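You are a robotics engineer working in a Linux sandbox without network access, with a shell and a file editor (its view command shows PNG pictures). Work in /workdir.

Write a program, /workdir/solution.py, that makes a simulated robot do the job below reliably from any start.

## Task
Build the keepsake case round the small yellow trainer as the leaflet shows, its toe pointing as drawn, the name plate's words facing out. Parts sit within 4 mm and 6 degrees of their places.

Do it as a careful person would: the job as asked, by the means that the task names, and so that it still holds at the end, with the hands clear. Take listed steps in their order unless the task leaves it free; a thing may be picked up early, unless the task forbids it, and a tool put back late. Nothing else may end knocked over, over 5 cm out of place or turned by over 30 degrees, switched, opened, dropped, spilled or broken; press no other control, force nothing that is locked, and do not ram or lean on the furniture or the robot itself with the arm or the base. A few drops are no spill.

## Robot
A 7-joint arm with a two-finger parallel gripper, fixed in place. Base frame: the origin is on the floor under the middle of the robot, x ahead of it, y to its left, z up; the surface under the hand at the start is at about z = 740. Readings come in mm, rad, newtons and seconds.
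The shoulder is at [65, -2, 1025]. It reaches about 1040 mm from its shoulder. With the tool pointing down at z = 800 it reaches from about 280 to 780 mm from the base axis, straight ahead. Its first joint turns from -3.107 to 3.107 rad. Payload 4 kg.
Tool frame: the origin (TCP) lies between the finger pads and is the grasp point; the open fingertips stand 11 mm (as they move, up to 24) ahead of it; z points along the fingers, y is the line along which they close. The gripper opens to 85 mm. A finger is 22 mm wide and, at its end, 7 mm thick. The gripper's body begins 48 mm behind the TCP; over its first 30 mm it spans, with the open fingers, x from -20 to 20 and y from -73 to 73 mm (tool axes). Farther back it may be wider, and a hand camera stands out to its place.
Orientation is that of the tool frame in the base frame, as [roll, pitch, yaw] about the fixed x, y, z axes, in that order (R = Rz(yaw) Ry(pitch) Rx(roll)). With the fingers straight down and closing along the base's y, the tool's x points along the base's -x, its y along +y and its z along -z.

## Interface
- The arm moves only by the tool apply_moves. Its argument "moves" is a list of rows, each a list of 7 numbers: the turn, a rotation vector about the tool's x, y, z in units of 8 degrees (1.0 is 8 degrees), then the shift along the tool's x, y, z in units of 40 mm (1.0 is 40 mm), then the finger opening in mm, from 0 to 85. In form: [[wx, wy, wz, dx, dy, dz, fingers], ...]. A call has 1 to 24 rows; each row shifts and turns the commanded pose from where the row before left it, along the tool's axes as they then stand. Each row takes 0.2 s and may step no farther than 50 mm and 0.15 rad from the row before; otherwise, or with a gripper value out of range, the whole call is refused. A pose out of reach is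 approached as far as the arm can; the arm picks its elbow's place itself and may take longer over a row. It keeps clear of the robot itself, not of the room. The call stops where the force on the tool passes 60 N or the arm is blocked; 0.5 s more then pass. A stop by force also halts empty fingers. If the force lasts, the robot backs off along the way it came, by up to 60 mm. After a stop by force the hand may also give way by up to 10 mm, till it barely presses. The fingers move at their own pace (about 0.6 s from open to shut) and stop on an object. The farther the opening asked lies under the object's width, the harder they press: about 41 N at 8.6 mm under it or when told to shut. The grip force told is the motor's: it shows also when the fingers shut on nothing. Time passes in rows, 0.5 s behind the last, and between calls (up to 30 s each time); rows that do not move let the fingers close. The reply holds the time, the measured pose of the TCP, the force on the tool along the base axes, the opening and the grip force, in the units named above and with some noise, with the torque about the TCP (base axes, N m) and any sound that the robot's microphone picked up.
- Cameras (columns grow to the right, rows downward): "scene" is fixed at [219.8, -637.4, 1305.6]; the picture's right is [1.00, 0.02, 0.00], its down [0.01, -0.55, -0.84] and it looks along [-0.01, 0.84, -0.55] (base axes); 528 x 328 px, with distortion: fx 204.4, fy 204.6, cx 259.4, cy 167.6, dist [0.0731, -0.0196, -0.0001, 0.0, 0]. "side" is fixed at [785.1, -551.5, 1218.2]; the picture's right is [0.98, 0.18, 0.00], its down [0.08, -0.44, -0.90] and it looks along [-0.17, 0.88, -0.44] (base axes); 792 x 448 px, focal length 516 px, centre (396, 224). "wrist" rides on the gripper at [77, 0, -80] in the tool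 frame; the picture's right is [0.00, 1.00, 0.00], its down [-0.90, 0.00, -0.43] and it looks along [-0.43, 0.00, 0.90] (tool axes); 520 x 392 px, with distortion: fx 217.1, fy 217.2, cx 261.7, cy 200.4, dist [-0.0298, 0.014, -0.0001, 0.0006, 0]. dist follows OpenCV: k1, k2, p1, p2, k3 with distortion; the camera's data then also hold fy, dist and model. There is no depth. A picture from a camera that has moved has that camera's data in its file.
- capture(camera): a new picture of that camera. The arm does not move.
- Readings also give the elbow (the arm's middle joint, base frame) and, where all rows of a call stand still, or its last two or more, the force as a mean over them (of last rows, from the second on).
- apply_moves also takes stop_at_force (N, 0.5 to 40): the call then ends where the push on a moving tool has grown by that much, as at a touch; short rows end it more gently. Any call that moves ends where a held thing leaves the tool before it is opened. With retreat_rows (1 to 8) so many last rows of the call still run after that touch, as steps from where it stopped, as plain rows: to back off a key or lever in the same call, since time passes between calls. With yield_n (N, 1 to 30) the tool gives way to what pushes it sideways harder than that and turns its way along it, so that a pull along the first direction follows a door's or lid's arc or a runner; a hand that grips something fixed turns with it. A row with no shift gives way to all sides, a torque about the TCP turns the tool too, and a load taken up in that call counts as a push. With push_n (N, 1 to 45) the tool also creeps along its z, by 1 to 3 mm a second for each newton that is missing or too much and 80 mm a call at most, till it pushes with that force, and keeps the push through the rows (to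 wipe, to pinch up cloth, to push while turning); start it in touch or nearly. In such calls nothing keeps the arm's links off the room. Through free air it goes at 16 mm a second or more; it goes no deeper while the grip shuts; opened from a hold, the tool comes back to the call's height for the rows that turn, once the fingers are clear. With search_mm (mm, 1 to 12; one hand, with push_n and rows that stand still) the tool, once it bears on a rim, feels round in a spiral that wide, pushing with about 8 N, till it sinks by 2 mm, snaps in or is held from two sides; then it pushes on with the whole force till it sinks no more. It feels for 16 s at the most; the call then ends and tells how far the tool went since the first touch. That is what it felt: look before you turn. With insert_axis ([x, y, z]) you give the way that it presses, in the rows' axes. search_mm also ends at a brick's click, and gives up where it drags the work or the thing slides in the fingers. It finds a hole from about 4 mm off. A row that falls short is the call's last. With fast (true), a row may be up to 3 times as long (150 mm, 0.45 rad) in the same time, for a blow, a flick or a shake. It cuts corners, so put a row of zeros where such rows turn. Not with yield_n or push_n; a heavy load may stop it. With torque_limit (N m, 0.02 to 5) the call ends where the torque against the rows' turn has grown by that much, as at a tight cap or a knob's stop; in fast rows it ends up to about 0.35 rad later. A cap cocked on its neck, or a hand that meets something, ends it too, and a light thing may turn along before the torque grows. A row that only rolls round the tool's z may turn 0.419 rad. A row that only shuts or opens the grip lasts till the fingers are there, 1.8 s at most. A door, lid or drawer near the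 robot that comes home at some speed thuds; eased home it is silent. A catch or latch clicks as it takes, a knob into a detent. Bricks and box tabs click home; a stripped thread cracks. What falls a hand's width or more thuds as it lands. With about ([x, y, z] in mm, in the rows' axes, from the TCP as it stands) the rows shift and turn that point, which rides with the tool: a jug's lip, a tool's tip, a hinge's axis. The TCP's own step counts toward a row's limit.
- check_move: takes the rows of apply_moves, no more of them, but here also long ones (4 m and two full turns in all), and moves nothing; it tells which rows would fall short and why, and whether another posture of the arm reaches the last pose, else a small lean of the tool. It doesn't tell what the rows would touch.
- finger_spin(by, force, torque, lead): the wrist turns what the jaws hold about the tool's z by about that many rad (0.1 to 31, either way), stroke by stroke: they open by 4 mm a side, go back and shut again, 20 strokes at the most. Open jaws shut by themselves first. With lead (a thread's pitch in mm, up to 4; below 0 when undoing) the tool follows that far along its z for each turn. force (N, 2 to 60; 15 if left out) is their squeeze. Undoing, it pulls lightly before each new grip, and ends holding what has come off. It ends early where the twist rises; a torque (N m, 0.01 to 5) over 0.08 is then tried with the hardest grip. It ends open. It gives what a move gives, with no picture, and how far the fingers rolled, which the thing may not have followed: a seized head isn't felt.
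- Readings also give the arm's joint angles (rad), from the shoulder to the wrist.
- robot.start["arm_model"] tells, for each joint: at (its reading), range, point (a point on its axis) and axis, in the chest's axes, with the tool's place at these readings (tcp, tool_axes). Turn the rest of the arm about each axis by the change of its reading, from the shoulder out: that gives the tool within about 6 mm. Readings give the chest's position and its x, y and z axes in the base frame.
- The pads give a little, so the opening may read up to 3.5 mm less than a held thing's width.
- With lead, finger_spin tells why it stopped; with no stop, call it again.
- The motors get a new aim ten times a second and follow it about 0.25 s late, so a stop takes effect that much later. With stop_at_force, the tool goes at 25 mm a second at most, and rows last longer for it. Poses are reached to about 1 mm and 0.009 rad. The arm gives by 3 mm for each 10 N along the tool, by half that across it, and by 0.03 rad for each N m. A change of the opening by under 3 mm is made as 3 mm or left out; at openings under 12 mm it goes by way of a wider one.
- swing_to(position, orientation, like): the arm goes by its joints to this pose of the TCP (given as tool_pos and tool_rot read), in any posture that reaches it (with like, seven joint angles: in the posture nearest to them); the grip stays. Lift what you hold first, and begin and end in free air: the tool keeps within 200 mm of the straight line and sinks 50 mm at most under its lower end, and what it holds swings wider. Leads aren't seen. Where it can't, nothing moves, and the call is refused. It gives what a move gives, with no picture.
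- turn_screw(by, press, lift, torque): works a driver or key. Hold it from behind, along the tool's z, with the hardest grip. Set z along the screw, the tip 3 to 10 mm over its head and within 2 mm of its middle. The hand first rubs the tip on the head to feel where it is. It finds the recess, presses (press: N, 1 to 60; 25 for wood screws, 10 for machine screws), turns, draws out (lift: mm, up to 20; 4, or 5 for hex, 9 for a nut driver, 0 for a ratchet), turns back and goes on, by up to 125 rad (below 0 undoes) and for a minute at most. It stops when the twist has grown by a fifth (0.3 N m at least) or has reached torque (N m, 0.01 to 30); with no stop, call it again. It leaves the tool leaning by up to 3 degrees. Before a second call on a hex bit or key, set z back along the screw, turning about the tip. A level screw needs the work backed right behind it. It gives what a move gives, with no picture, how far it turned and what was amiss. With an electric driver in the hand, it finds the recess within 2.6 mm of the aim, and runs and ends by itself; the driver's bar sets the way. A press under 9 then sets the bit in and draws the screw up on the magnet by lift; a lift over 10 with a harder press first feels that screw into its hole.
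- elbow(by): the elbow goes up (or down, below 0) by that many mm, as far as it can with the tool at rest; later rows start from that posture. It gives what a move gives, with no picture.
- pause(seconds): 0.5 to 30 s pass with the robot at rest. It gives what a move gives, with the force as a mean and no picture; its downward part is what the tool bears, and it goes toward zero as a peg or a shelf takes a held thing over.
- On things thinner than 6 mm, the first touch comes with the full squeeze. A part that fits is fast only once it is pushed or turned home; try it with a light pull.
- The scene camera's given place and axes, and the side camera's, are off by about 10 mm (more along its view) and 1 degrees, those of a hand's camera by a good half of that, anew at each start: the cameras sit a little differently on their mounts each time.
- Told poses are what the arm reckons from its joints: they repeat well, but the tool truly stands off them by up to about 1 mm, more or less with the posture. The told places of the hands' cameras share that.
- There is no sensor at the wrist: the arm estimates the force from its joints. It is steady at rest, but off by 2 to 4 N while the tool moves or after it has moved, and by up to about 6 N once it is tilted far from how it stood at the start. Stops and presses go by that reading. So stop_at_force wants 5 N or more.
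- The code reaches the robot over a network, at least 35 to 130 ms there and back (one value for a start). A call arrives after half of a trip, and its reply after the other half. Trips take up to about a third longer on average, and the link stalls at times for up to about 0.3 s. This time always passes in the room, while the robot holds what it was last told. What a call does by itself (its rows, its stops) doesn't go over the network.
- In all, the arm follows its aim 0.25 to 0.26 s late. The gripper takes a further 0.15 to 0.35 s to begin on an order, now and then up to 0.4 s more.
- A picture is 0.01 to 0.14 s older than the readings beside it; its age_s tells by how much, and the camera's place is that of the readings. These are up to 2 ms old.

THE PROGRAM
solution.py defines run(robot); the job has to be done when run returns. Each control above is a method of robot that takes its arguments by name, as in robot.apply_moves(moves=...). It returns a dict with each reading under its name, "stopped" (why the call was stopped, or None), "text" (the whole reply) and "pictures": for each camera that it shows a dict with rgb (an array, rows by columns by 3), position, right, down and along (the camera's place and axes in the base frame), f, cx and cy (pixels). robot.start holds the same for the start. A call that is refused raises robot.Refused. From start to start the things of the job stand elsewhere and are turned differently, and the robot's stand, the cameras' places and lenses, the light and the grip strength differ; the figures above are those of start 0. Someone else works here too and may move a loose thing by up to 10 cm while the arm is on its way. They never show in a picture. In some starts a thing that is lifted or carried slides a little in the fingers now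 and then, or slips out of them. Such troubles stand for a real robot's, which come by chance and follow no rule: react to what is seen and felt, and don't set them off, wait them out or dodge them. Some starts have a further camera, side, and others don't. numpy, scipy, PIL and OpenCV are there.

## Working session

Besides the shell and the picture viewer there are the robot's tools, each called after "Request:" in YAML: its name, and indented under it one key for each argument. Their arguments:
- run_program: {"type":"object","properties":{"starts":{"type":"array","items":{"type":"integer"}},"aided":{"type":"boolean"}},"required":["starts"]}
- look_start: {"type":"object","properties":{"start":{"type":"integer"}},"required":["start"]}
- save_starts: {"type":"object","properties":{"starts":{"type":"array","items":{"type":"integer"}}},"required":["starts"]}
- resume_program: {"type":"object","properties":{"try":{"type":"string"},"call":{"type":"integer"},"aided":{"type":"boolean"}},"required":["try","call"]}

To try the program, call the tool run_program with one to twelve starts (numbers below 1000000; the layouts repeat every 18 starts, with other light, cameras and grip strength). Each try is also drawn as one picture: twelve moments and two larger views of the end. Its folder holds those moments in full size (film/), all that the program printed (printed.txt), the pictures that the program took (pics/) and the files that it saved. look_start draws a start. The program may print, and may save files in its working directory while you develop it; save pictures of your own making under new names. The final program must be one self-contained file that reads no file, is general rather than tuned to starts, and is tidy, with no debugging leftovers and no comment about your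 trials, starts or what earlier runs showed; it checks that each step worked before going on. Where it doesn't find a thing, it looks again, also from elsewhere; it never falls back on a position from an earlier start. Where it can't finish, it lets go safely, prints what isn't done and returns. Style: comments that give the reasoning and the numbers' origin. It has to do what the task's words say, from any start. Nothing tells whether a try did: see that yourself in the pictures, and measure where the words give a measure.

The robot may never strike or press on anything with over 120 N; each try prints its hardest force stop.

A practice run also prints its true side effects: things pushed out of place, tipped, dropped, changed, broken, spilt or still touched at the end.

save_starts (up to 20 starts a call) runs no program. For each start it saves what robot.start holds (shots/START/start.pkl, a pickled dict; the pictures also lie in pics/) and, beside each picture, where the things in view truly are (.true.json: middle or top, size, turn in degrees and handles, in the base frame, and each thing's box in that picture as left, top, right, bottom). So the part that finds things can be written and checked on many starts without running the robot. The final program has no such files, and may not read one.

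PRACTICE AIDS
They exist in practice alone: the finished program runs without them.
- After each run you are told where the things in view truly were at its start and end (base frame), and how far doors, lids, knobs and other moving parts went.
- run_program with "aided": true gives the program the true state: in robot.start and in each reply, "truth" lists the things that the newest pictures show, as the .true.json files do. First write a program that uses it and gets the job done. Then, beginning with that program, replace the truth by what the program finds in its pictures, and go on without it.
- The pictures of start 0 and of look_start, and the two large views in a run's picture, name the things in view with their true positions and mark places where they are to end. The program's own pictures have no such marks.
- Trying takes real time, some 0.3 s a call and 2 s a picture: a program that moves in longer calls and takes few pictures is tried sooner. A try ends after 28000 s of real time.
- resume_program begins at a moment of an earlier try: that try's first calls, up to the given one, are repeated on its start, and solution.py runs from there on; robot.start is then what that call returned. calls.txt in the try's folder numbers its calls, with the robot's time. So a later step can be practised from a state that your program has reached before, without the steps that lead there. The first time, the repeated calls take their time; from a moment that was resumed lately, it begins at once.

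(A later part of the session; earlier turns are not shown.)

```bash
cd /workdir; cat src/f_things.py
```

```text
# --------------------------------------------------------------------------- the kit

def path(*points):
    """The edges from point to point."""
    return np.array(list(zip(points, points[1:])), float)


def outline(x0, x1, y0, y1, z):
    return path((x0, y0, z), (x1, y0, z), (x1, y1, z), (x0, y1, z), (x0, y0, z))


def uprights(spots, z0, z1):
    return np.array([((x, y, z0), (x, y, z1)) for x, y in spots], float)


def box_edges(x0, x1, y0, y1, z0, z1):
    return np.concatenate([outline(x0, x1, y0, y1, z1), outline(x0, x1, y0, y1, z0),
                           uprights(itertools.product((x0, x1), (y0, y1)), z0, z1)])


class Shape:
    """What a thing looks like and what room it takes, in its own frame.

    `spread` is how far it usually stands from where it is expected (a step() about its foot),
    `enough` the share of its edges that shows it to be there, `marks` as for search(), `twins`
    the turns that leave it looking much the same, though it isn't. `paint` tells for points of its
    skin which of the `colours` they have, or -1 for none.
    """

    def __init__(self, colours, edges, solids, spread, enough=0.55, marks=None, twins=(), paint=None):
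        self.colours, self.paint, self.glass = colours, paint, colours == 'glass'
        self.edges, self.solids, self.spread = np.concatenate(edges), solids, spread
        self.enough, self.marks, self.twins = enough, marks, twins
        self.foot, self.middle = shift(z=solids.heights[0]), shift(*solids.middle[0])

    def turned(self, pose, way):
        """A pose turned about the shape's middle."""
        return pose @ self.middle @ way @ inv(self.middle)

    def squared(self, pose):
        """A pose turned about the shape's middle till its steepest axis is upright."""
        up = pose[2, :3]
        axis = np.eye(3)[np.abs(up).argmax()] * np.sign(up[np.abs(up).argmax()])
        return self.turned(pose, turn(*np.degrees(np.cross(axis, up))))


# All sizes were measured in wrist pictures of the kit. The case's frame has its origin in the
# middle of the felt on the base's top, the plate's slot towards -y. A part's is in its top.
TABLE, TRAY, FLOOR = 740.0, 749.0, 760.0   # heights of the table, both trays and the base's top
FELT, RIM, LID_TOP = (-98, 98, -40, 40), (-129.7, 129.7, -87.8, 66.5), (-128, 128, -65, 65)
POST_HEIGHT, PEG = 102.0, 13.0
FREE = 36.0   # stands in for the depth of a place that has no rim: any touch within half of it is home
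NOT_OAK = 'table white pine felt yellow'

BASE = Shape(
    'oak', [outline(*FELT, 1.3), outline(-30.5, 30.5, -78.1, -74.4, 0), outline(*RIM, 0)]
    + [outline(x - 4.8, x + 4.8, y - 4.8, y + 4.8, 0) for x in (-113, 113) for y in (-50, 50)],
    Boxes.of((*RIM, -20, 0)), (1.5, 1.5, 0.4, 0, 0, 0.5), twins=[180],
    marks=[('felt', ring(*FELT, 0, -6)), ('oak', ring(*FELT, 0, 6)),
           ('oak', ring(*RIM, 0, -6)), (NOT_OAK, ring(*RIM, -20, 8))])

# The felt, and as bumps the sockets and the slot: nothing should be stood on those or on their edges.
BASE_MARKS = Boxes.of((*FELT, 0, 1.3), (-31, 31, -79, -74, 0, 3),
                      *[(x - 5, x + 5, y - 5, y + 5, 0, 3) for x in (-113, 113) for y in (-50, 50)])

# A post has grooves in its +x and +y faces, 3.8 mm wide with a mouth of 6.6 mm at the top.
GROOVES = np.concatenate([path((-3.3, 9, 0), (-3.3, 3, 0), (3.3, 3, 0), (3.3, 9, 0)),
                          path((9, -3.3, 0), (3, -3.3, 0), (3, 3.3, 0), (9, 3.3, 0)),
                          uprights([(-1.9, 9), (1.9, 9), (9, -1.9), (9, 1.9)], -POST_HEIGHT, -10)])
POST = Shape(
    'oak',
    [GROOVES, path((-3.3, 9, 0), (-9, 9, 0), (-9, -9, 0), (9, -9, 0), (9, -3.3, 0)),
     path((3.3, 9, 0), (9, 9, 0), (9, 3.3, 0)), box_edges(-9, 9, -9, 9, -POST_HEIGHT, 0)[4:],
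     box_edges(-4.5, 4.5, -4.5, 4.5, -POST_HEIGHT - PEG, -POST_HEIGHT)[4:]],
    Boxes.of((-9, 9, -9, 9, -POST_HEIGHT, 0), (-4.5, 4.5, -4.5, 4.5, -POST_HEIGHT - PEG, -POST_HEIGHT)),
    (1.5, 1.5, 0.3, 0, 0, 1.5))

# The back wall is a 4 mm board between two such posts, its felt and grooves towards -y.
WALL_ENDS = shift(x=-113) @ turn(z=-90), shift(x=113) @ turn(z=180)
WALL_BOARD = (-104, 104, -2, 2, -POST_HEIGHT, -2)
WALL = Shape(
    'oak felt', [box_edges(*WALL_BOARD)[:8:2]] + [carry(end, POST.edges) for end in WALL_ENDS],
    Boxes.of(WALL_BOARD) + POST.solids.at(WALL_ENDS[0]) + POST.solids.at(WALL_ENDS[1]),
    (1.5, 1.5, 0.3, 0, 0, 0.5), twins=[180],
    paint=lambda points, normals: 1 * ((normals[:, 1] < -1e-6) & (np.abs(points[:, 0]) < 104)))


def slab(colours, length, height, lean, **more):
    """A 3 mm sheet on its edge, which has play between the rails of its holder and so may lean."""
    span = (-length / 2, length / 2, -1.5, 1.5, -height, 0)
    return Shape(colours, [box_edges(*span)], Boxes.of(span), (2, 0.4, 0.3, lean, 0, 0.3), **more)


SHORT_PANE, LONG_PANE = (slab('glass', length, 100, 1.5, enough=0.45) for length in (90, 216))
PLATE = slab('yellow pine', 60, 30, 3, enough=0.65, paint=lambda points, normals: 1 * (
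    (normals[:, 1] < 0) & (np.abs(points[:, 0]) < 27) & (np.abs(points[:, 2] + 11.5) < 9)))

# The lid may lie with one side on the board, tilted by some 4 degrees.
LID = Shape(
    'oak yellow', [outline(*LID_TOP, -20), outline(-29.5, 29.5, -6.5, 6.5, -0.7)],
    Boxes.of((*LID_TOP, -36, -20), (-30, 30, -7, 7, -20, 0)), (2, 2, 2, 2, 2, 1), enough=0.72,
    paint=lambda points, normals: 1 * (points[:, 2] > -19),
    marks=[('oak', ring(*LID_TOP, -20, -7)), ('oak', ring(*LID_TOP, -20, -35)),
           (NOT_OAK, ring(*LID_TOP, -20, 14))])


def mirrored(*points):
    """The edges along points, and along their mirror images in y."""
    return np.concatenate([path(*points), path(*points) * (1, -1, 1)])


def trainer_paint(points, normals):
    """Only the cloth on the sides and the forefoot counts: the rest is white, like the room's floor."""
    x, z, top = points[:, 0], points[:, 2], normals[:, 2] > 1e-6
    return np.where(top, (24 < x) & (x < 54), (-56 < x) & (x < 44) & (z > 16 - x / 12)) - 1


# The trainer's origin is under the middle of its sole, its toe towards +x. Its edges are the seams
# of the toe cap, the sole, the eyelet strips and the heel patch, and both sides of its round collar.
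TRAINER = Shape(
    'yellow',
    [path((-55.6, 22.4, 47), (-56, 22.5, 21), (-31, 21, 18.5), (-11, 22, 14), (10, 26, 13.7), (28, 27, 13),
          (47, 24, 12.3), (43, 22.5, 25), (37.3, 21.3, 34), (50.5, 11.4, 34), (57, 0.3, 34.5), (57.3, -8.3, 34.5),
          (51, -18, 34), (37.5, -24.6, 34), (43.5, -26.7, 25), (48.5, -28.6, 12.6), (32, -28.6, 13), (15, -26.4, 13.5),
          (-6, -20, 13.7), (-29.4, -19, 18), (-56, -22.2, 20.3), (-55.7, -22, 47)),
     mirrored((-22, 13, 65), (-21, 20.5, 64), (0, 19.5, 53), (16, 18.5, 44.5), (22, 16, 41), (23, 8, 41)),
     mirrored((-28, 14, 64.5), (-45, 16, 56), (-58.5, 15.5, 59.5), (-68, 13, 67), (-73.4, 7.4, 73), (-75.4, 0, 73)),
     mirrored((-26, 18.6, 65.5), (-46, 21.8, 56.5), (-62, 21.6, 60.5), (-71.5, 18.6, 68), (-79.3, 10.7, 72),
              (-82, 0, 72.5))],
    Boxes.of((-76, 56, -19, 19, 0, 31), (-76, -20, -19, 19, 31, 55), (-83, -76, -11, 11, 0, 72),
             (8, 60, -25, 21, 0, 24), (60, 80, -18, 10, 2, 21))
    + Boxes.of((-26, 26, -17, 17, -18, 0)).at(shift(0, 0, 52) @ turn(y=27)),
    (2, 2, 0.4, 0, 0, 1.5), enough=0.68, twins=[180], paint=trainer_paint,
    marks=[('yellow', [(x, y, 36) for x in (-40, -20, 0, 20) for y in (-23, 23)] + [(34, y, 36) for y in (-14, 0, 14)]),
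           ('white', [(68, y, 26) for y in (-12, 0, 12)] + [(76, 0, 26)]),
           ('white pine', [(x, 0, 52) for x in (-10, 0, 10)]),
           ('pine table oak felt', ring(-84, 84, -32, 32, 26, 14, 4))])

# The rack holds the wall and the panes, the board the posts and the plate; the trainer stands on it.
RACK_TOP, BOARD_TOP = (-145, 145, -100, 100), (-135, 135, -150, 150)
RACK = Shape(
    'pine', [outline(*RACK_TOP, 0)],
    Boxes.of((*RACK_TOP, -9, 0), *[(x - 13, x + 13, 57, 83, 0, 16) for x in (-113, 113)],
             *[(x - half, x + half, y + 2 * side, y + 8 * side, 0, 18)
               for x, y, half in ((0, 0, 70), (-70, -70, 30), (70, -70, 30)) for side in (-1, 1)]),
    (2, 2, 0.3, 0, 0, 0.7),
    marks=[('pine white', ring(*RACK_TOP, 0, -7)), ('pine white', ring(*RACK_TOP, 0, -50)),
           ('table white oak', ring(*RACK_TOP, 0, 7))])
BOARD = Shape(
    'pine', [outline(*BOARD_TOP, 0)],
    Boxes.of((*BOARD_TOP, -9, 0), *[(x - 13, x + 13, -88, -62, 0, 16) for x in (-105, -45)],
             *[(-95, -55, -128 + 2 * side, -128 + 8 * side, 0, 9) for side in (-1, 1)]),
    (2, 2, 0.3, 0, 0, 0.7),
    marks=[('pine oak', ring(*BOARD_TOP, 0, -7)), ('pine', ring(*BOARD_TOP, 0, -25)),
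           ('table white oak', ring(*BOARD_TOP, 0, 7))])

# The leaflet's origin is the middle of its foot; it leans back (+y) by 25 degrees. It only has to
# be kept clear of, for which its colours place it well enough.
LEAFLET = Shape(
    'mixed', [np.empty((0, 2, 3))], Boxes.of((-212, 212, -3, 6, 0, 295)).at(turn(x=-25)), None,
    marks=[('white', [(x, 3, 6) for x in range(-200, 201, 25)]),
           ('table pine oak', [(x, -10, 6) for x in range(-200, 201, 25)]),
           ('white', [(x, 0.466 * z, z) for x in (-200, 200) for z in (30, 70)]),
           ('table pine oak', [(x, 0.466 * z, z) for x in (-224, 224) for z in (30, 70)])])


class Thing:
    """A thing and where it is: `local` is its pose on its `bearer`, which it moves with.

    A thing that stands by itself has no bearer; `level` is the height of its origin then.
    """

    def __init__(self, name, shape, level=None, marks=()):
        self.name, self.shape, self.level, self.marks = name, shape, level, list(marks)
        self.bearer = self.local = None

    @property
    def pose(self):
        return self.local if self.bearer is None else self.bearer.pose @ self.local

    def put(self, pose, bearer=None):
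        self.bearer, self.local = bearer, pose if bearer is None else inv(bearer.pose) @ pose


class Part(Thing):
    """A thing that goes into the case.

    `places` are the poses in the case that are equally right, `entry` is how deep it goes in.
    `holder` and `home` say where the kit keeps it, `sunk` how deep it stands in there.
    `grips` are for when it stands, `holds` as for odd_grips().
    """

    def __init__(self, name, shape, places, entry, grips, holds=(), holder=None, home=None, sunk=FREE, level=None):
        super().__init__(name, shape, level)
        self.places, self.entry, self.grips, self.holds = places, entry, grips, holds
        self.holder, self.home, self.sunk = holder, home, sunk
        self.grip = self.place = None   # as chosen by Job.plan()
        self.taken_from = None          # the pose and the bearer before it was last picked up
        self.as_gripped = None          # how it looked in the fingers before it was lifted
        self.lost_at = None             # where it was last known to be, till it is seen again
        self.astray = False             # whether it may lie any way
        self.doubtful = False           # whether it has been dropped or missed before

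    def miss(self):
        """It wasn't where it seemed to be. Once, it may have been moved; twice, it has fallen."""
        self.astray, self.doubtful = self.astray or self.doubtful, True


class Grip:
    """The tool's pose on a part, for a `spot` of the part that is to lie `depth` behind the tips.

    `taking` and `leaving` are the open hand's poses from the grip outwards, for a part that has fallen.
    """

    def __init__(self, spot, heading, lean, width, cost, depth=11.0, play=22.0):
        self.width, self.cost, self.doubt = width, cost, 2.0
        self.pose = spot @ pointing_down(heading, lean) @ shift(z=depth - fingertip(width))
        self.opening = min(width + play, 78)
        self.taking = self.leaving = np.array([shift(z=back) @ self.pose for back in (0, 15, 30, 45)])

    def askew(self, angle):
        """The same grip turned about a post, which the pads then hold by its edges unless it gives."""
        grip, way = copy.copy(self), turn(z=angle)
        grip.pose, grip.taking, grip.leaving = way @ self.pose, way @ self.taking, way @ self.leaving
        grip.width, grip.cost = self.width + 3, self.cost + 2 + abs(angle) / 5
        return grip

    def holds(self, gap):
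        """Whether the fingers are on the part; the pads may give by 3.5 mm, empty they read under 1."""
        return max(self.width - 1.5 - self.doubt, 1.0) < gap < self.width + self.doubt


def edge_grips(width, offsets):
    """From above, 25 mm down a top edge. Upright and central is best: the part can't swing then."""
    return [Grip(shift(x, 0, -25), heading, lean, width, abs(lean) / 10 + abs(x) / 15)
            for x in offsets for heading in (0, 180) for lean in range(-40, 21, 10)]


POST_GRIPS = [Grip(shift(z=-22), heading, lean, 18, abs(lean) / 10)
              for heading in (0, 90, 180, 270) for lean in range(-40, 21, 10)]
# The case leaves no room to take the trainer by its sides, so the heel's wall is pinched. That
# wall is 7 mm thick and slopes by 7 degrees; with the pads along it, the trainer hangs level.
HEEL = shift(-76.5, 0, 55)
TRAINER_GRIPS = [Grip(HEEL @ turn(y=7), heading, lean, 7, abs(lean) / 8)
                 for heading in (90, 270) for lean in range(-30, 21, 10)]
# The slot is 25 mm from the long pane, too near for the fingers' links: the plate goes by its ends.
PLATE_GRIPS = [Grip(shift(0, y, -5), heading, lean, 60, abs(lean) / 15 + abs(y) / 6)
               for y in (0, -4) for heading in (90, 270) for lean in range(-25, 26, 5)]
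# The lid's handle is taken across or by its ends, whichever lets the tool lean out to reach it.
LID_GRIPS = [Grip(shift(z=-6 if abs(lean) < 25 else -3), heading, lean, width, abs(lean) / 15 + width / 60)
             for heading, width in ((0, 14), (90, 60), (180, 14), (270, 60)) for lean in range(-50, 21, 10)]


@functools.cache
def odd_grips(part):
    """Grips from all sides on a fallen part, the cheaper the more of the pads is on it.

    Its holds are (point, heading, width, slope, how far the fingertips may go past the point crosswise).
    """
    pad = np.array(list(itertools.product(np.arange(-10.75, 11, 0.5), [0], np.arange(-19.75, 0, 0.5))))
    solids, grips = part.shape.solids, []
    for (point, heading, width, slope, beyond), lean in itertools.product(part.holds, range(-180, 180, 10)):
        along, across = np.abs(turn(z=lean)[:2, 0])
        depth = np.clip((beyond - 11 * along) / max(across, 1e-6), -40, 11)
        grip = Grip(shift(*point) @ turn(y=slope), heading, lean, width, abs(point[0]) / 40, depth, play=12)
        areas = [solids.contain(carry(grip.pose, pad + (0, side * (width / 2 - 0.2), fingertip(width)))).sum() / 4
                 for side in (-1, 1)]
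        area = min(areas)
        if part.shape is TRAINER:   # of which only the sole is flat
            area, grip.doubt, grip.opening = max(areas), 9.0, width + 18
        if area > (10 if part.shape is PLATE else 80) and hand(grip.opening).at(grip.pose).gap(solids) > 1:
            grip.cost += 2 * np.log2(440 / area)
            grip.taking = grip.leaving = np.array([grip.pose @ shift(z=-back) for back in (0, 15, 30, 45)])
            grips.append(grip)
            # Where the fingers stop short, the tool can lean across a lying post, to reach further out.
            if part.shape is POST and beyond <= 3:
                grips += [grip.askew(side * (22 - 3.3 * beyond)) for side in (-1, 1)]
    return grips


def scoops(pane, ground):
    """Grips on a pane that the hand can't line up with as it lies; it is too wide for the jaws.

    One pad goes under an edge at a slant, and raises it till the pane stands between the fingers.
    """
    for side in (0, 90, 180, 270):
        # In the hinge's frame, z leads from the far edge to the near one and y is up from the underside.
        frame = pane.shape.middle @ turn(y=side)
        frame = frame @ turn(z=180 * ((pane.pose @ frame)[2, 1] < 0))
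        half, _, depth = np.abs(frame[:3, :3]).T @ pane.shape.solids.half[0]
        hinge, xs, pushes = frame @ shift(0, -1.5, -depth), np.arange(-half, half, 3), np.arange(0, 101, 2)
        ahead = carry(pane.pose @ hinge, [[(x, 0, -push) for push in pushes] for x in xs])
        free = np.where(ground.room(ahead) < -3, pushes, np.inf).min(1)
        touching = xs[free <= free.min() + 2]
        # About a hinge that slopes by much, a pane doesn't swing.
        slants = (20, 35, 45, 60, 72, 82) if abs((pane.pose @ hinge)[2, 0]) < 0.45 else (20,)
        for along in np.linspace(11 - half, half - 11, 2 * int(half / 20) + 1):
            # What is met to one side of the push only turns the pane.
            stop = free.min() if touching.min() - 11 <= along <= touching.max() + 11 else np.inf
            for slant, lean in itertools.product(slants, (-20, 0, 20)):
                yield from scoop(pane, ground, hinge @ shift(along), 2 * depth, stop, slant, lean, abs(along) / 30)


def scoop(pane, ground, hinge, span, stop, slant, lean, cost):
    """One such grip, for either side of the camera, if it can work; the pane slides for `stop` if pushed."""

    def pad(raised, pushed, overlap):
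        """The end of the pad, with the edge on it; its z points back along the finger."""
        edge = hinge @ shift(z=-pushed) @ turn(x=-raised) @ shift(z=span)
        return edge @ turn(x=raised - slant) @ shift(z=-overlap) @ turn(y=lean)

    # It reaches as far under the edge as the ground allows; on a flat pane it only meets the edge's face.
    tip = list(itertools.product((-11, 0, 11), (0, -4, -7.5), [0]))
    overlap = next((overlap for overlap in np.arange(12, -2.1, -0.5) if all(
        ground.room(carry(pane.pose @ pad(0, pushed, overlap), tip)).min() > 0.6 for pushed in (-8, 3))), None)
    if overlap is None:
        return
    # A pad that is within 43 degrees of upright just pushes a level pane along, unless something stops
    # that. Each degree of the pane's slope allows half a degree more.
    rise, slope = np.degrees(np.arcsin((pane.pose @ [pad(0, 0, 0), hinge])[[0, 1], 2, [1, 2]]))
    pressed = overlap < 1 or rise + slope / 2 < 43
    push = stop if pressed else 0
    if push == np.inf:
        return
    # The pad gains on the edge as it rises, so that the edge can't slip off it.
    way = [pad(share * (slant - 10), push + 3 + 8 * share, overlap) for share in np.linspace(1, 0, 6)]
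    way = [shift(*-8 * (way[0] @ turn(y=-lean))[:3, 2]) @ way[0], *way,
           pad(0, -4 - overlap * np.cos(np.radians(slant)), overlap)]
    cost += 5 + slant / 15 + abs(lean) / 10 + 16 / (overlap + 4) + span / 60 + 6 * pressed + push / 30
    for heading in (0, 180):
        # It is taken to be as deep in the hand as it can get; by how much it isn't is felt later.
        grip = Grip(hinge @ shift(0, 1.5, span - overlap - 20) @ turn(y=lean), heading, 0, 3, cost, depth=0, play=29)
        grip.taking = way @ shift(0, grip.opening / 2, fingertip(grip.opening)) @ pointing_down(heading)
        yield grip


def face_holds(xs, zs):
    return [((x, 0, z), heading, 3, 0, 99) for x in xs for z in zs for heading in (0, 180)]


# The fingertips stop 2 mm short of what a post lies on, and just short of the wall's board. For
# the thin plate they go down till they touch.
POST_HOLDS = [((0, 0, z), heading, 18, 0, beyond)
              for z in (-22, -50, -80) for heading in (0, 90, 180, 270) for beyond in (99, 7, 3, 0)]
WALL_HOLDS = ([((x, 0, z), heading, 4, 0, 99) for x in (-50, 0, 50) for z in (-22, -82) for heading in (0, 180)]
              + [((x, 0, z), heading, 18, 0, -2.5 if heading % 180 else 99)
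                 for x in (-113, 113) for z in (-22, -55) for heading in (0, 90, 180, 270)])
# On its side, the trainer is taken between the sole and the collar or the forefoot's top.
TRAINER_HOLDS = [((x, 0, top / 2), heading, top, 90, beyond)
                 for x, top, beyond in ((-46, 60, -3), (42, 38, 4)) for heading in (90, 270)]
PLATE_HOLDS = (face_holds((-24, 0, 24), (-3, -15, -27))
               + [((0, 0, z), heading, 60, 0, beyond)
                  for z in (-10, -15, -20) for heading in (90, 270) for beyond in (99, 2.3)]
               + [((x, 0, -15), heading, 30, 90, 1.8) for x in (-15, 0, 15) for heading in (90, 270)])


def kit():
    """The leaflet, the base and the trays; and the parts in the leaflet's order."""
    base, leaflet = Thing('base', BASE, FLOOR), Thing('leaflet', LEAFLET, TABLE)
    # What stands on a tray at the start tells which way round it is.
    rack = Thing('rack', RACK, TRAY, [('oak felt', [(x, 70, 70) for x in range(-113, 114, 28)])])
    board = Thing('board', BOARD, TRAY, [('oak', [(x, -75, z) for x in (-105, -45) for z in (50, 90)])])

    def either_way(pose):
        return [pose, pose @ turn(z=180)]

    def pane(name, shape, place, home):
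        holds = face_holds(np.linspace(-1, 1, 5) * (shape.solids.half[0, 0] - 12), (-12, -50, -88))
        return Part(name, shape, either_way(place), POST_HEIGHT, edge_grips(3, (0, -15, 15)), holds, rack, home, 18)

    def post(name, place, x):
        return Part(name, POST, [place], PEG, POST_GRIPS, POST_HOLDS, board, shift(x, -75, 118), 16)

    parts = [
        Part('back wall', WALL, [shift(0, 50, POST_HEIGHT)], PEG, edge_grips(4, (0, -15, 15)),
             WALL_HOLDS, rack, shift(0, 70, 118), 16),
        post('left post', shift(-113, -50, POST_HEIGHT), -105),
        post('right post', shift(113, -50, POST_HEIGHT) @ turn(z=90), -45),
        Part('trainer', TRAINER, [shift(0.7, 0.7, 1)], FREE, TRAINER_GRIPS, TRAINER_HOLDS, level=TRAY),
        pane('left pane', SHORT_PANE, shift(-113, 0, 100) @ turn(z=90), shift(-70, -70, 100)),
        pane('right pane', SHORT_PANE, shift(113, 0, 100) @ turn(z=90), shift(70, -70, 100)),
        pane('long pane', LONG_PANE, shift(0, -50, 100), shift(0, 0, 100)),
        Part('name plate', PLATE, [shift(0, -76.25, 22)], 8, PLATE_GRIPS,
             PLATE_HOLDS, board, shift(-75, -128, 30), 9),
        Part('lid', LID, either_way(shift(z=128)), 5, LID_GRIPS, level=TRAY + 36)]
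    return [leaflet, base, board, rack], parts
```

```bash
cd /workdir; cat src/g_bench.py; cat dev/tail.py
```

```text
# --------------------------------------------------------------------------- getting about

class Bench:
    """The arm among the things: what it sees of them, and the ways that keep clear of them."""

    TOP = Boxes.of((-1500, 1500, -1500, 1500, TABLE - 50, TABLE))

    def __init__(self, robot):
        self.robot, self.arm = robot, Arm(robot)
        self.mount = told_mount(robot.start['pictures']['wrist'], self.arm.pose)
        self.cast, self.shaken = None, False   # the light's colour; whether something has just fallen
        others, self.parts = kit()
        self.leaflet, self.base, self.board, self.rack = others
        self.things = others + self.parts

    @property
    def held(self):
        return next((part for part in self.parts if part.bearer is self.arm), None)

    def solids(self, but=(), opaque=False):
        """The boxes of all that is known and not in the hand."""
        return sum((thing.shape.solids.at(thing.pose) for thing in self.things
                    if thing.local is not None and thing.bearer is not self.arm and thing not in but
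                    and not (opaque and thing.shape.glass)), Boxes())

    def load(self):
        """The hand with what it holds, in the tool frame."""
        held = self.held
        return hand(self.arm.gap) + (held.shape.solids.at(held.local) if held else Boxes())

    @property
    def safe(self):
        """The height above which only the leaflet is in the way, wherever things are moved to."""
        # A part that is lost may be standing on its end.
        tops = [TABLE + 225 if part.lost_at is not None else part.shape.solids.at(part.pose).heights[1]
                for part in self.parts if part.local is not None and part is not self.held]
        return 25 + max([TRAY + 118] + tops)

    # ---- ways

    def column(self, pose, load, height):
        """Poses up from `pose` till `load` is above `height`; they bend where the reach ends."""
        poses, rise = [pose], height - load.at(pose).heights[0]
        count = max(0, int(np.ceil(rise / 25)))
        wrist = self.arm.wrist(pose)
        inward = np.r_[wrist[:2], 0] / np.hypot(*wrist[:2]) * (-3 if np.linalg.norm(wrist) > 500 else 3)
        for _ in range(count):
            pose = shift(z=rise / count) @ pose
            while self.arm.spare_reach(pose) < min(8, self.arm.spare_reach(shift(*inward) @ pose)):
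                pose = shift(*inward) @ pose
            poses.append(pose)
        return poses

    def swing_room(self, postures, load):
        """The least gap on a swing by the joints through these postures; it may not sag much either."""
        solids = self.solids() + self.TOP.at(shift(z=self.safe - 40 - TABLE))
        return min(load.at(self.arm.forward(joints)[0]).gap(solids)
                   for one, two in zip(postures, postures[1:])
                   for joints in np.linspace(one, two, 3 + int(np.abs(two - one).max() / 0.06)))

    def drawn_up(self, pose, rise, inward):
        """A pose that is higher and, as far as the arm can fold, nearer to the robot."""
        arm = self.arm
        way = turn(z=arm.bearing(pose[:3, 3]))[:2, 0] * -min(inward, np.linalg.norm(pose[:2, 3]) - 400)
        poses = [shift(*share * way, rise) @ pose for share in (1, 0.5, 0)]
        return next((up for up in poses if arm.spare_reach(up) > 0 and arm.bend(up) < 115 and not arm.barred(up)), pose)

    def travel(self, goal):
        """Straight up, over everything and straight down to `goal`, feeling for a touch there."""
        load = self.load()
        self.checked(self.arm.line(*self.column(self.arm.aim, load, self.safe + 10)[1:]))
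        down = self.column(goal, load, self.safe + 10)[::-1]
        ends = [self.arm.aim, down[0]]
        postures = [np.array(self.arm.reading['joint angles']), self.arm.posture(down[0])]
        # A swing bulges and sags; if the plain one comes near anything, go higher and further in.
        routes = []
        for rise, inward in ((0, 0), (40, 40), (80, 100), (140, 180)):
            stops = [self.drawn_up(end, rise, inward) for end in ends if rise]
            joints = [self.arm.solve(stop, like)[0] for stop, like in zip(stops, postures)] + postures[1:]
            routes.append((self.swing_room(postures[:1] + joints, load), stops + ends[1:], joints))
            if routes[-1][0] >= min([22] + [load.at(end).gap(self.solids()) - 4 for end in ends]):
                break
        room, stops, joints = max(routes, key=lambda route: route[0])
        if room < 4:
            raise Trouble('there is no clear way for the hand')
        for stop, posture in zip(stops, joints):
            self.checked(self.arm.swing(stop, posture))
        self.checked(self.arm.line(*down[1:], stop_at_force=10))

    def checked(self, stopped):
        """For a move through what should be free air."""
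        held = self.held
        if held and ('left the tool' in (stopped or '') or not held.grip.holds(self.arm.gap)):
            note('slipped', held, six_of(held.pose), six_of(held.taken_from[0]))
            held.lost_at, self.shaken = held.pose[:3, 3], True
            # A pane often drops back into its slot, where it shows best to a look at that very place.
            held.astray, held.doubtful = held.astray or not held.shape.glass, True
            held.put(*held.taken_from)
            raise Trouble(f'the {held.name} slipped out of the fingers')
        if stopped:
            raise Trouble(f'the arm was stopped on its way ({stopped})')

    # ---- pictures

    def shoot(self):
        """A picture at rest, as it may be 0.14 s older than the arm's reading."""
        self.arm.rest_a_moment()
        return View(self.robot.capture(camera='wrist')['pictures']['wrist'], self.arm.pose, self.arm.gap)

    def past_the_load(self, view):
        held = self.held
        return view.behind(held.shape.solids.at(held.pose)) if held and not held.shape.glass else view

    def gaze(self):
        """The camera's best line of sight past the fingers and what they hold, in the tool frame."""
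        # The fingers fill the picture's lower part; the rest is centred 10 degrees off the tool's z.
        lines = np.array([turn(y=out)[:3, 2] for out in (-10, -3, 4, 10)])
        held, eye = self.held, self.mount[:3, 3]
        if held is None:
            return lines[0]
        return lines[held.shape.solids.at(held.local).hide(eye, eye + 300 * lines, slack=-8).argmin()]

    def viewpoint(self, point, headings, lean=0.0, higher=0.0):
        """The pose over everything, nearest to those asked for, from which a point is seen; if any."""
        load, solids, options, gaze = self.load(), self.solids(), [], self.gaze()
        for heading, aside, out, more in itertools.product(
                headings, (0, -25, 25, -50, 50), (0, 15, 30, 45, 60), (0, 40, 80)):
            pose = pointing_down(heading + aside, lean - out)
            sight = pose[:3, :3] @ gaze
            pose[:3, 3] = point - pose[:3, :3] @ self.mount[:3, 3]
            back = (self.safe + 10 + higher + more - load.at(pose).heights[0]) / -sight[2]
            pose[:3, 3] -= back * sight
            roll = abs(self.arm.roll(pose))
            if self.arm.spare_reach(pose) > 10 and roll < 140 and 0 < back < 700 and not self.arm.barred(pose):
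                options.append((abs(aside) / 25 + out / 15 + more / 40 + roll / 200, pose))
        options.sort(key=lambda option: option[0])
        return next((pose for _, pose in options if load.at(pose).gap(solids) > 25), None)

    def look_from(self, pose):
        if pose is None:
            raise Trouble('there is no place to look from')
        self.travel(pose)
        return self.past_the_load(self.shoot())

    def look_at(self, point, headings, lean=0.0, higher=0.0):
        return self.look_from(self.viewpoint(point, headings, lean, higher))

    def look_round(self, point, higher=0.0):
        """Two views of a point, from sides at right angles."""
        return [self.look_at(point, [self.arm.bearing(point) + side], higher=higher) for side in (-45, 45)]

    def look_about(self, point, higher=0.0):
        """Up to four views of a point, each slanting by some 30 degrees from another side."""
        poses = [self.viewpoint(point, [self.arm.bearing(point) + side], lean, higher)
                 for side, lean in ((-45, 20), (-45, -40), (45, -40), (45, 20))]
        return [self.look_from(pose) for pose in poses if pose is not None]

    # ---- finding things

    def fit(self, thing, views, pose=None, hunt=3.0, **options):
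        pose, shape = thing.pose if pose is None else pose, thing.shape
        options.setdefault('spread', shape.spread)
        fit = Fit(shape.edges, shape.solids, pose, self.solids([thing], opaque=True), views, self.mount,
                  pose @ shape.foot, hunt=hunt, **options)
        fit.good = fit.support >= shape.enough and fit.weakest >= 0.6 * shape.enough
        return fit

    def spot(self, thing, views, middle, radius, marks=(), taken=()):
        """A loose thing's rough pose by its colours, and how well they agree."""
        marks, middle = thing.shape.marks + list(marks), np.r_[middle[:2], thing.level]
        if thing is not self.leaflet:   # whose drawings have the colours of the kit
            views = [view.behind(LEAFLET.solids.at(self.leaflet.pose)) for view in views]
        pose, _ = search(marks, views, self.mount, self.cast, middle, radius, range(0, 360, 5), 5, taken)
        return search(marks, views, self.mount, self.cast, pose[:3, 3], 16, yaw_of(pose) + np.arange(-6, 7), 2)

    def settle(self, thing, views, pose, hunt=5.0):
        """The best fit near a rough pose, or near one of its twins if that is clearly better."""
        # Any one way of closing in may be caught by a wrong edge; bold outlines allow a second one.
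        ways = [dict(hunt=hunt)] + [dict(hunt=0, reaches=(12, 8, 5, 3))] * (thing.bearer is None)
        fits = [max((self.fit(thing, views, self.fit(thing, views, pose @ turn(z=angle), **way).pose, hunt - 3)
                     for way in ways), key=lambda fit: fit.support) for angle in (0, *thing.shape.twins)]
        note('twins', thing.name, [round(float(fit.support), 2) for fit in fits])
        return max(fits, key=lambda fit: fit.support + 0.1 * (fit is fits[0]))

    def confirm(self, thing, views):
        """Whether the base or a tray is about where it was; if so, it is measured afresh."""
        if thing is self.base and self.parts[-1].bearer is thing:
            return True   # the lid hides it
        fit = self.fit(thing, views)
        note('confirm', thing, fit)
        if fit.good:
            thing.put(shift(*fit.pose[:2, 3], thing.level) @ turn(z=yaw_of(fit.pose)))
        return fit.good

    def survey(self):
        """Find everything from high up; where that fails, add views from further out and elsewhere."""
        views = []
        # A view takes in some 100 degrees.
        for bearings, radius in (((70, 45, 20, -5), 400), ((-15, 10, 35, 60), 500), ((22, -30, -55), 550)):
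            try:
                for bearing in bearings:
                    self.travel(turn(z=bearing) @ shift(radius, 0, 1130) @ pointing_down(0, -35))
                    views.append(self.shoot())
                return self.identify(views)
            except Trouble as trouble:
                print(f'Looking again: {trouble}.')
        raise Stuck('the kit is not found')

    def identify(self, views):
        """Place the loose things by their colours and then, with the camera's mount known, exactly."""
        self.cast = table_chroma(views)
        middle = np.mean([view.tool[:2, 3] for view in views], axis=0) * 1.6
        tried = {thing: [] for thing in self.things if thing.level}
        tried[self.rack] = tried[self.board]   # the rack is much like a part of the board

        def next_place(thing):
            pose, agreed = self.spot(thing, views, middle, 560, thing.marks, tried[thing])
            note('survey', thing.name, six_of(pose)[[0, 1, 5]].round(), '%.2f' % agreed)
            tried[thing].append(pose)
            return pose, agreed

        for thing in tried:
            pose, agreed = next_place(thing)
            if agreed < 0.6:
                raise Trouble(f'the {thing.name} is not seen')
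            thing.put(pose)
        for part in self.parts:
            if part.holder:
                part.put(part.holder.pose @ part.home, part.holder)
        all_views = views + self.calibrate(views)

        def closer(thing, pose):
            return self.spot(thing, all_views, pose[:3, 3], 40, thing.marks)[0]

        self.leaflet.put(closer(self.leaflet, self.leaflet.pose))
        for thing in tried:
            if thing not in (self.leaflet, self.base):
                fits = [self.settle(thing, all_views, closer(thing, thing.pose))]
                # Something in the room may have a thing's colours, but hardly its edges too.
                while len(fits) < 4 and fits[-1].support < Fit.CHANCE + 0.2:
                    fits.append(self.settle(thing, all_views, closer(thing, next_place(thing)[0])))
                thing.put(max(fits, key=lambda fit: fit.support).pose)
                note('settled', thing, *fits)
        for tray in (self.rack, self.board):
            self.turn_right_way(tray, all_views)
        self.mind_the_room()

    def mind_the_room(self):
        """The kit is laid out from the table's end, where a wall stands some 260 mm past the rack's middle.

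        The hand is up to 100 mm wider than the wrist's axis, so that keeps 130 mm from there.
        """
        outward = (self.rack.pose - self.board.pose)[:3, 3]
        outward /= np.linalg.norm(outward)
        self.arm.fence = outward, (self.rack.pose[:3, 3] - self.arm.shoulder) @ outward + 130

    def turn_right_way(self, tray, views):
        """A tray's outline fits both ways round; the right one is that in which its parts show."""
        poses, shown = [tray.pose, tray.pose @ turn(z=180)], []
        for pose in poses:
            tray.put(pose)
            shown.append(np.mean([self.fit(part, views).support for part in self.parts if part.bearer is tray]))
        note('right way', tray.name, np.array(shown))
        tray.put(poses[np.argmax(shown)])
        if max(shown) < Fit.CHANCE + 0.1:
            raise Trouble(f'the parts on the {tray.name} are not seen')

    def calibrate(self, far_views):
        """Measure the base and the camera's mount together, from four sides; returns those views.

        Turned about the base, an error of the mount moves round with the hand, and so shows.
        """
        point = self.base.pose[:3, 3]
        views = [self.look_at(point, [self.arm.bearing(point) + side]) for side in (-130, -45, 45, 130)]
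        free = dict(spread=(10, 10, 0, 0, 0, 3), mount_spread=(6, 6, 6, 0.7, 0.7, 0.7))
        others = self.solids([self.base], opaque=True)
        # The felt comes first, as its bold outline can be caught from far off.
        felt = Fit(BASE.edges[:4], BASE.solids, self.base.pose, others, views + far_views, self.mount,
                   self.base.pose, reaches=(24, 16, 10, 6, 3), **free)
        fit = max((Fit(BASE.edges, BASE.solids, pose, others, views + far_views, felt.mount, pose, **free)
                   for pose in (felt.pose, felt.pose @ turn(z=180))), key=lambda fit: fit.support)
        note('calibrated', self.base, fit, six_of(inv(self.mount) @ fit.mount))
        if fit.support < 0.8:
            raise Trouble('the views of the base do not agree')
        self.mount = fit.mount
        self.base.put(fit.pose)
        return views

    def find_again(self, thing):
        """Whether a loose thing that isn't where it was can be found; it may have been moved by 100 mm."""
        point = thing.pose[:3, 3]
        views = []
        for higher, radius in ((80, 140), (180, 300)):
            views += self.look_round(point, higher)
            pose, _ = self.spot(thing, views, point, radius)
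            if thing.shape in (RACK, BOARD) and abs(wrap(yaw_of(pose) - yaw_of(thing.pose))) > 90:
                pose = pose @ turn(z=180)
            fit = self.settle(thing, views, pose)
            note('found again', thing, fit)
            if fit.good:
                thing.put(fit.pose)
                return True
        return False

    def clues(self, part, views):
        """What the views show of a part's colours, beyond all else that is known."""
        known = [(self.TOP, 'table'), (Boxes.of((*FELT, 0, 1.3)).at(self.base.pose), 'felt')] + [
            (thing.shape.solids.at(thing.pose), 'mixed' if thing.shape is TRAINER else thing.shape.colours)
            for thing in self.things if thing is not part]
        return [Clues(view, self.mount, self.cast, known, part.shape.colours.split()) for view in views]

    def seek(self, part):
        """Find a part that has fallen, however it lies: by its colours from afar, then from close by."""
        shape, views = part.shape, []
        point = np.r_[(part.pose[:3, 3] if part.lost_at is None else part.lost_at)[:2], FLOOR]
        guesses = [part.pose] + [self.base.pose @ place for place in part.places]
        part.astray = True
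        for radius, higher in ((280, 0), (450, 100)):
            part.lost_at = point
            views += self.look_about(point, higher)
            # What it fell on may have been pushed a little.
            for thing in self.things:
                if thing.level and thing is not part and thing is not self.leaflet:
                    fit = self.fit(thing, views)
                    note('review', thing, fit)
                    if fit.good and len(fit.hits) > 80:
                        thing.put(fit.pose, thing.bearer)
            ground, others = Ground(self.solids([part]), point), self.solids([part], opaque=True)
            clues = self.clues(part, views)
            poses, _ = likely_poses(shape, clues, ground, point, radius, guesses)
            part.put(poses[0])
            part.lost_at, middle = None, (part.pose @ shape.middle)[:3, 3]
            near = self.look_about(middle)
            views += near
            clues += self.clues(part, near)
            poses, cover = likely_poses(shape, clues, ground, middle, 60, [*poses[:3], *guesses])
            fit = best_fit(shape, poses, cover, views, self.mount, others)
            note('sought', part, fit, '%.2f' % fit.colours, fit.pose[2, :3])
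            if len(fit.hits) > 150 and fit.support - shape.enough > max(0, 0.1 - 2 * fit.colours):
                break
        else:
            part.lost_at = point
            raise Stuck(f'the {part.name} is not to be found')
        pose = ground.snapped(shape, fit.pose)
        if shape is POST:
            pose = by_its_grooves(pose, views, self.mount, others)
        if shape.glass and tilt_of(pose) > 90:
            pose = shape.turned(pose, turn(x=180))
        part.put(pose, self.base if shape is LID and self.covers_case(pose) else None)
        return views

    def covers_case(self, pose):
        return pose[2, 3] > FLOOR + 100 and np.linalg.norm(pose[:2, 3] - self.base.pose[:2, 3]) < 130

# ---- development tail (never in the final program)
import pickle as _pk, time as _time
np.set_printoptions(precision=2, suppress=True, linewidth=220)
_D = dict(job=None, views=[], truth={}, seen={})
_NAMES = {'base':'oak case base','rack':'pane rack','board':'case lid board','leaflet':'leaflet','back wall':'case back wall','left post':'grooved post','right post':'grooved post','trainer':'small yellow trainer','left pane':'short pane','right pane':'short pane','long pane':'long pane','name plate':'name plate','lid':'oak case lid'}
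_CENTRE = {'base':(0,-10.6,-9.5),'rack':(0,0,4.5),'board':(0,0,3.5),'leaflet':(0,96,132),'back wall':(0,0,-57.5),'left post':(0,0,-57.5),'right post':(0,0,-57.5),'trainer':(-.75,-.85,36.5),'left pane':(0,0,-50),'right pane':(0,0,-50),'long pane':(0,0,-50),'name plate':(0,0,-15),'lid':(0,0,-18)}
_LOG=open('log.txt','w')
def _log(*a): print(*a,file=_LOG,flush=True)
def _err(thing, pose):
    L=[t for t in _D.get('last_truth') or [] if t['name']==_NAMES[thing.name]]
    if not L: return ''
    c=carry(pose,_CENTRE[thing.name]); t=min(L,key=lambda t:np.linalg.norm(c-t['centre']))
    e=(t['centre']-c)@pose[:3,:3]; per=90 if 'post' in thing.name or thing.name in('rack','board') else 180
    return ' TRUE-EST[%.1f %.1f %.1f yaw %.1f tilt %s]'%(*e,(t['yaw']-yaw_of(pose)+per/2)%per-per/2,t['tilt'])
def note(tag,*a):
    job=_D['job']; out=[]; thing=None
    for x in a:
        if isinstance(x,Thing): thing=x; out.append(x.name)
        elif isinstance(x,Fit): out.append('{sup %.2f/%.2f n%d d %s ±%s%s}'%(x.support,x.weakest,len(x.hits),np.round(x.change[:6],1),np.round(x.doubt[:6],1),_err(thing,x.pose) if thing and tag!='gripped' or thing and x is a[-1] else ''))
        elif isinstance(x,float): out.append('%.1f'%x)
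        else: out.append(str(x))
    if thing is not None and tag in('in hand','gripped','hover'): out.append('believed'+_err(thing,thing.pose))
    if tag in('SLID','slipped'): _print(tag,out[0])
    _log('%6.1f v%d %s:'%(job.arm.reading.get('clock',0),len(_D['views'])-1,tag),*out)
class _Spy:
    def __init__(s,r): s._r=r; s.start=r.start; s.Refused=r.Refused
    def __getattr__(s,n):
        f=getattr(s._r,n)
        def call(**k):
            r=f(**k)
            if r.get('stopped') or r.get('sound'): _log('   [%s] %.1f stopped=%s sound=%s F=%s gap=%s'%(n,r.get('clock',0),r.get('stopped'),r.get('sound'),r.get('wrist_force'),r.get('finger_gap')))
            if n=='capture':
                _D['last_truth']=r.get('truth'); _D['pic']=r['pictures']
                job=_D['job']; held=job.held
                _D['views'].append(dict(pic=r['pictures'],tool=job.arm.pose,gap=job.arm.gap,truth=r.get('truth'),mount=job.mount,held=held and (held.name,held.local),things={t.name:t.pose for t in job.things if t.local is not None},clock=job.arm.reading.get('clock')))
                for t in r.get('truth') or []:
                    L=_D['seen'].setdefault(t['name'],[])
                    if not any(np.linalg.norm(np.subtract(t['centre'],u['centre']))<3 for u in L):
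                        if len(L)>=(2 if t['name'] in('grooved post','short pane') else 1) and not(held and _NAMES[held.name]==t['name']): _log('   TRUTH NEW',t['name'],t['centre'],t['yaw'],t['tilt'],'was',L[-1]['centre'],L[-1]['yaw'])
                        L.append(t)
            return r
        return call
import builtins; _print=builtins.print
def print(*a,file=None,**k):
    _print(*a,file=_LOG,flush=True)
    if file is None: _print(*a)
_init=Bench.__init__
def _init2(self,robot): _D['job']=self; _init(self,robot)
Bench.__init__=_init2
_run=run
def run(robot):
    t=_time.process_time()
    try: _run(_Spy(robot))
    finally:
        print('cpu %.0f'%(_time.process_time()-t)); _pk.dump(_D['views'],open('views.pkl','wb'))
```

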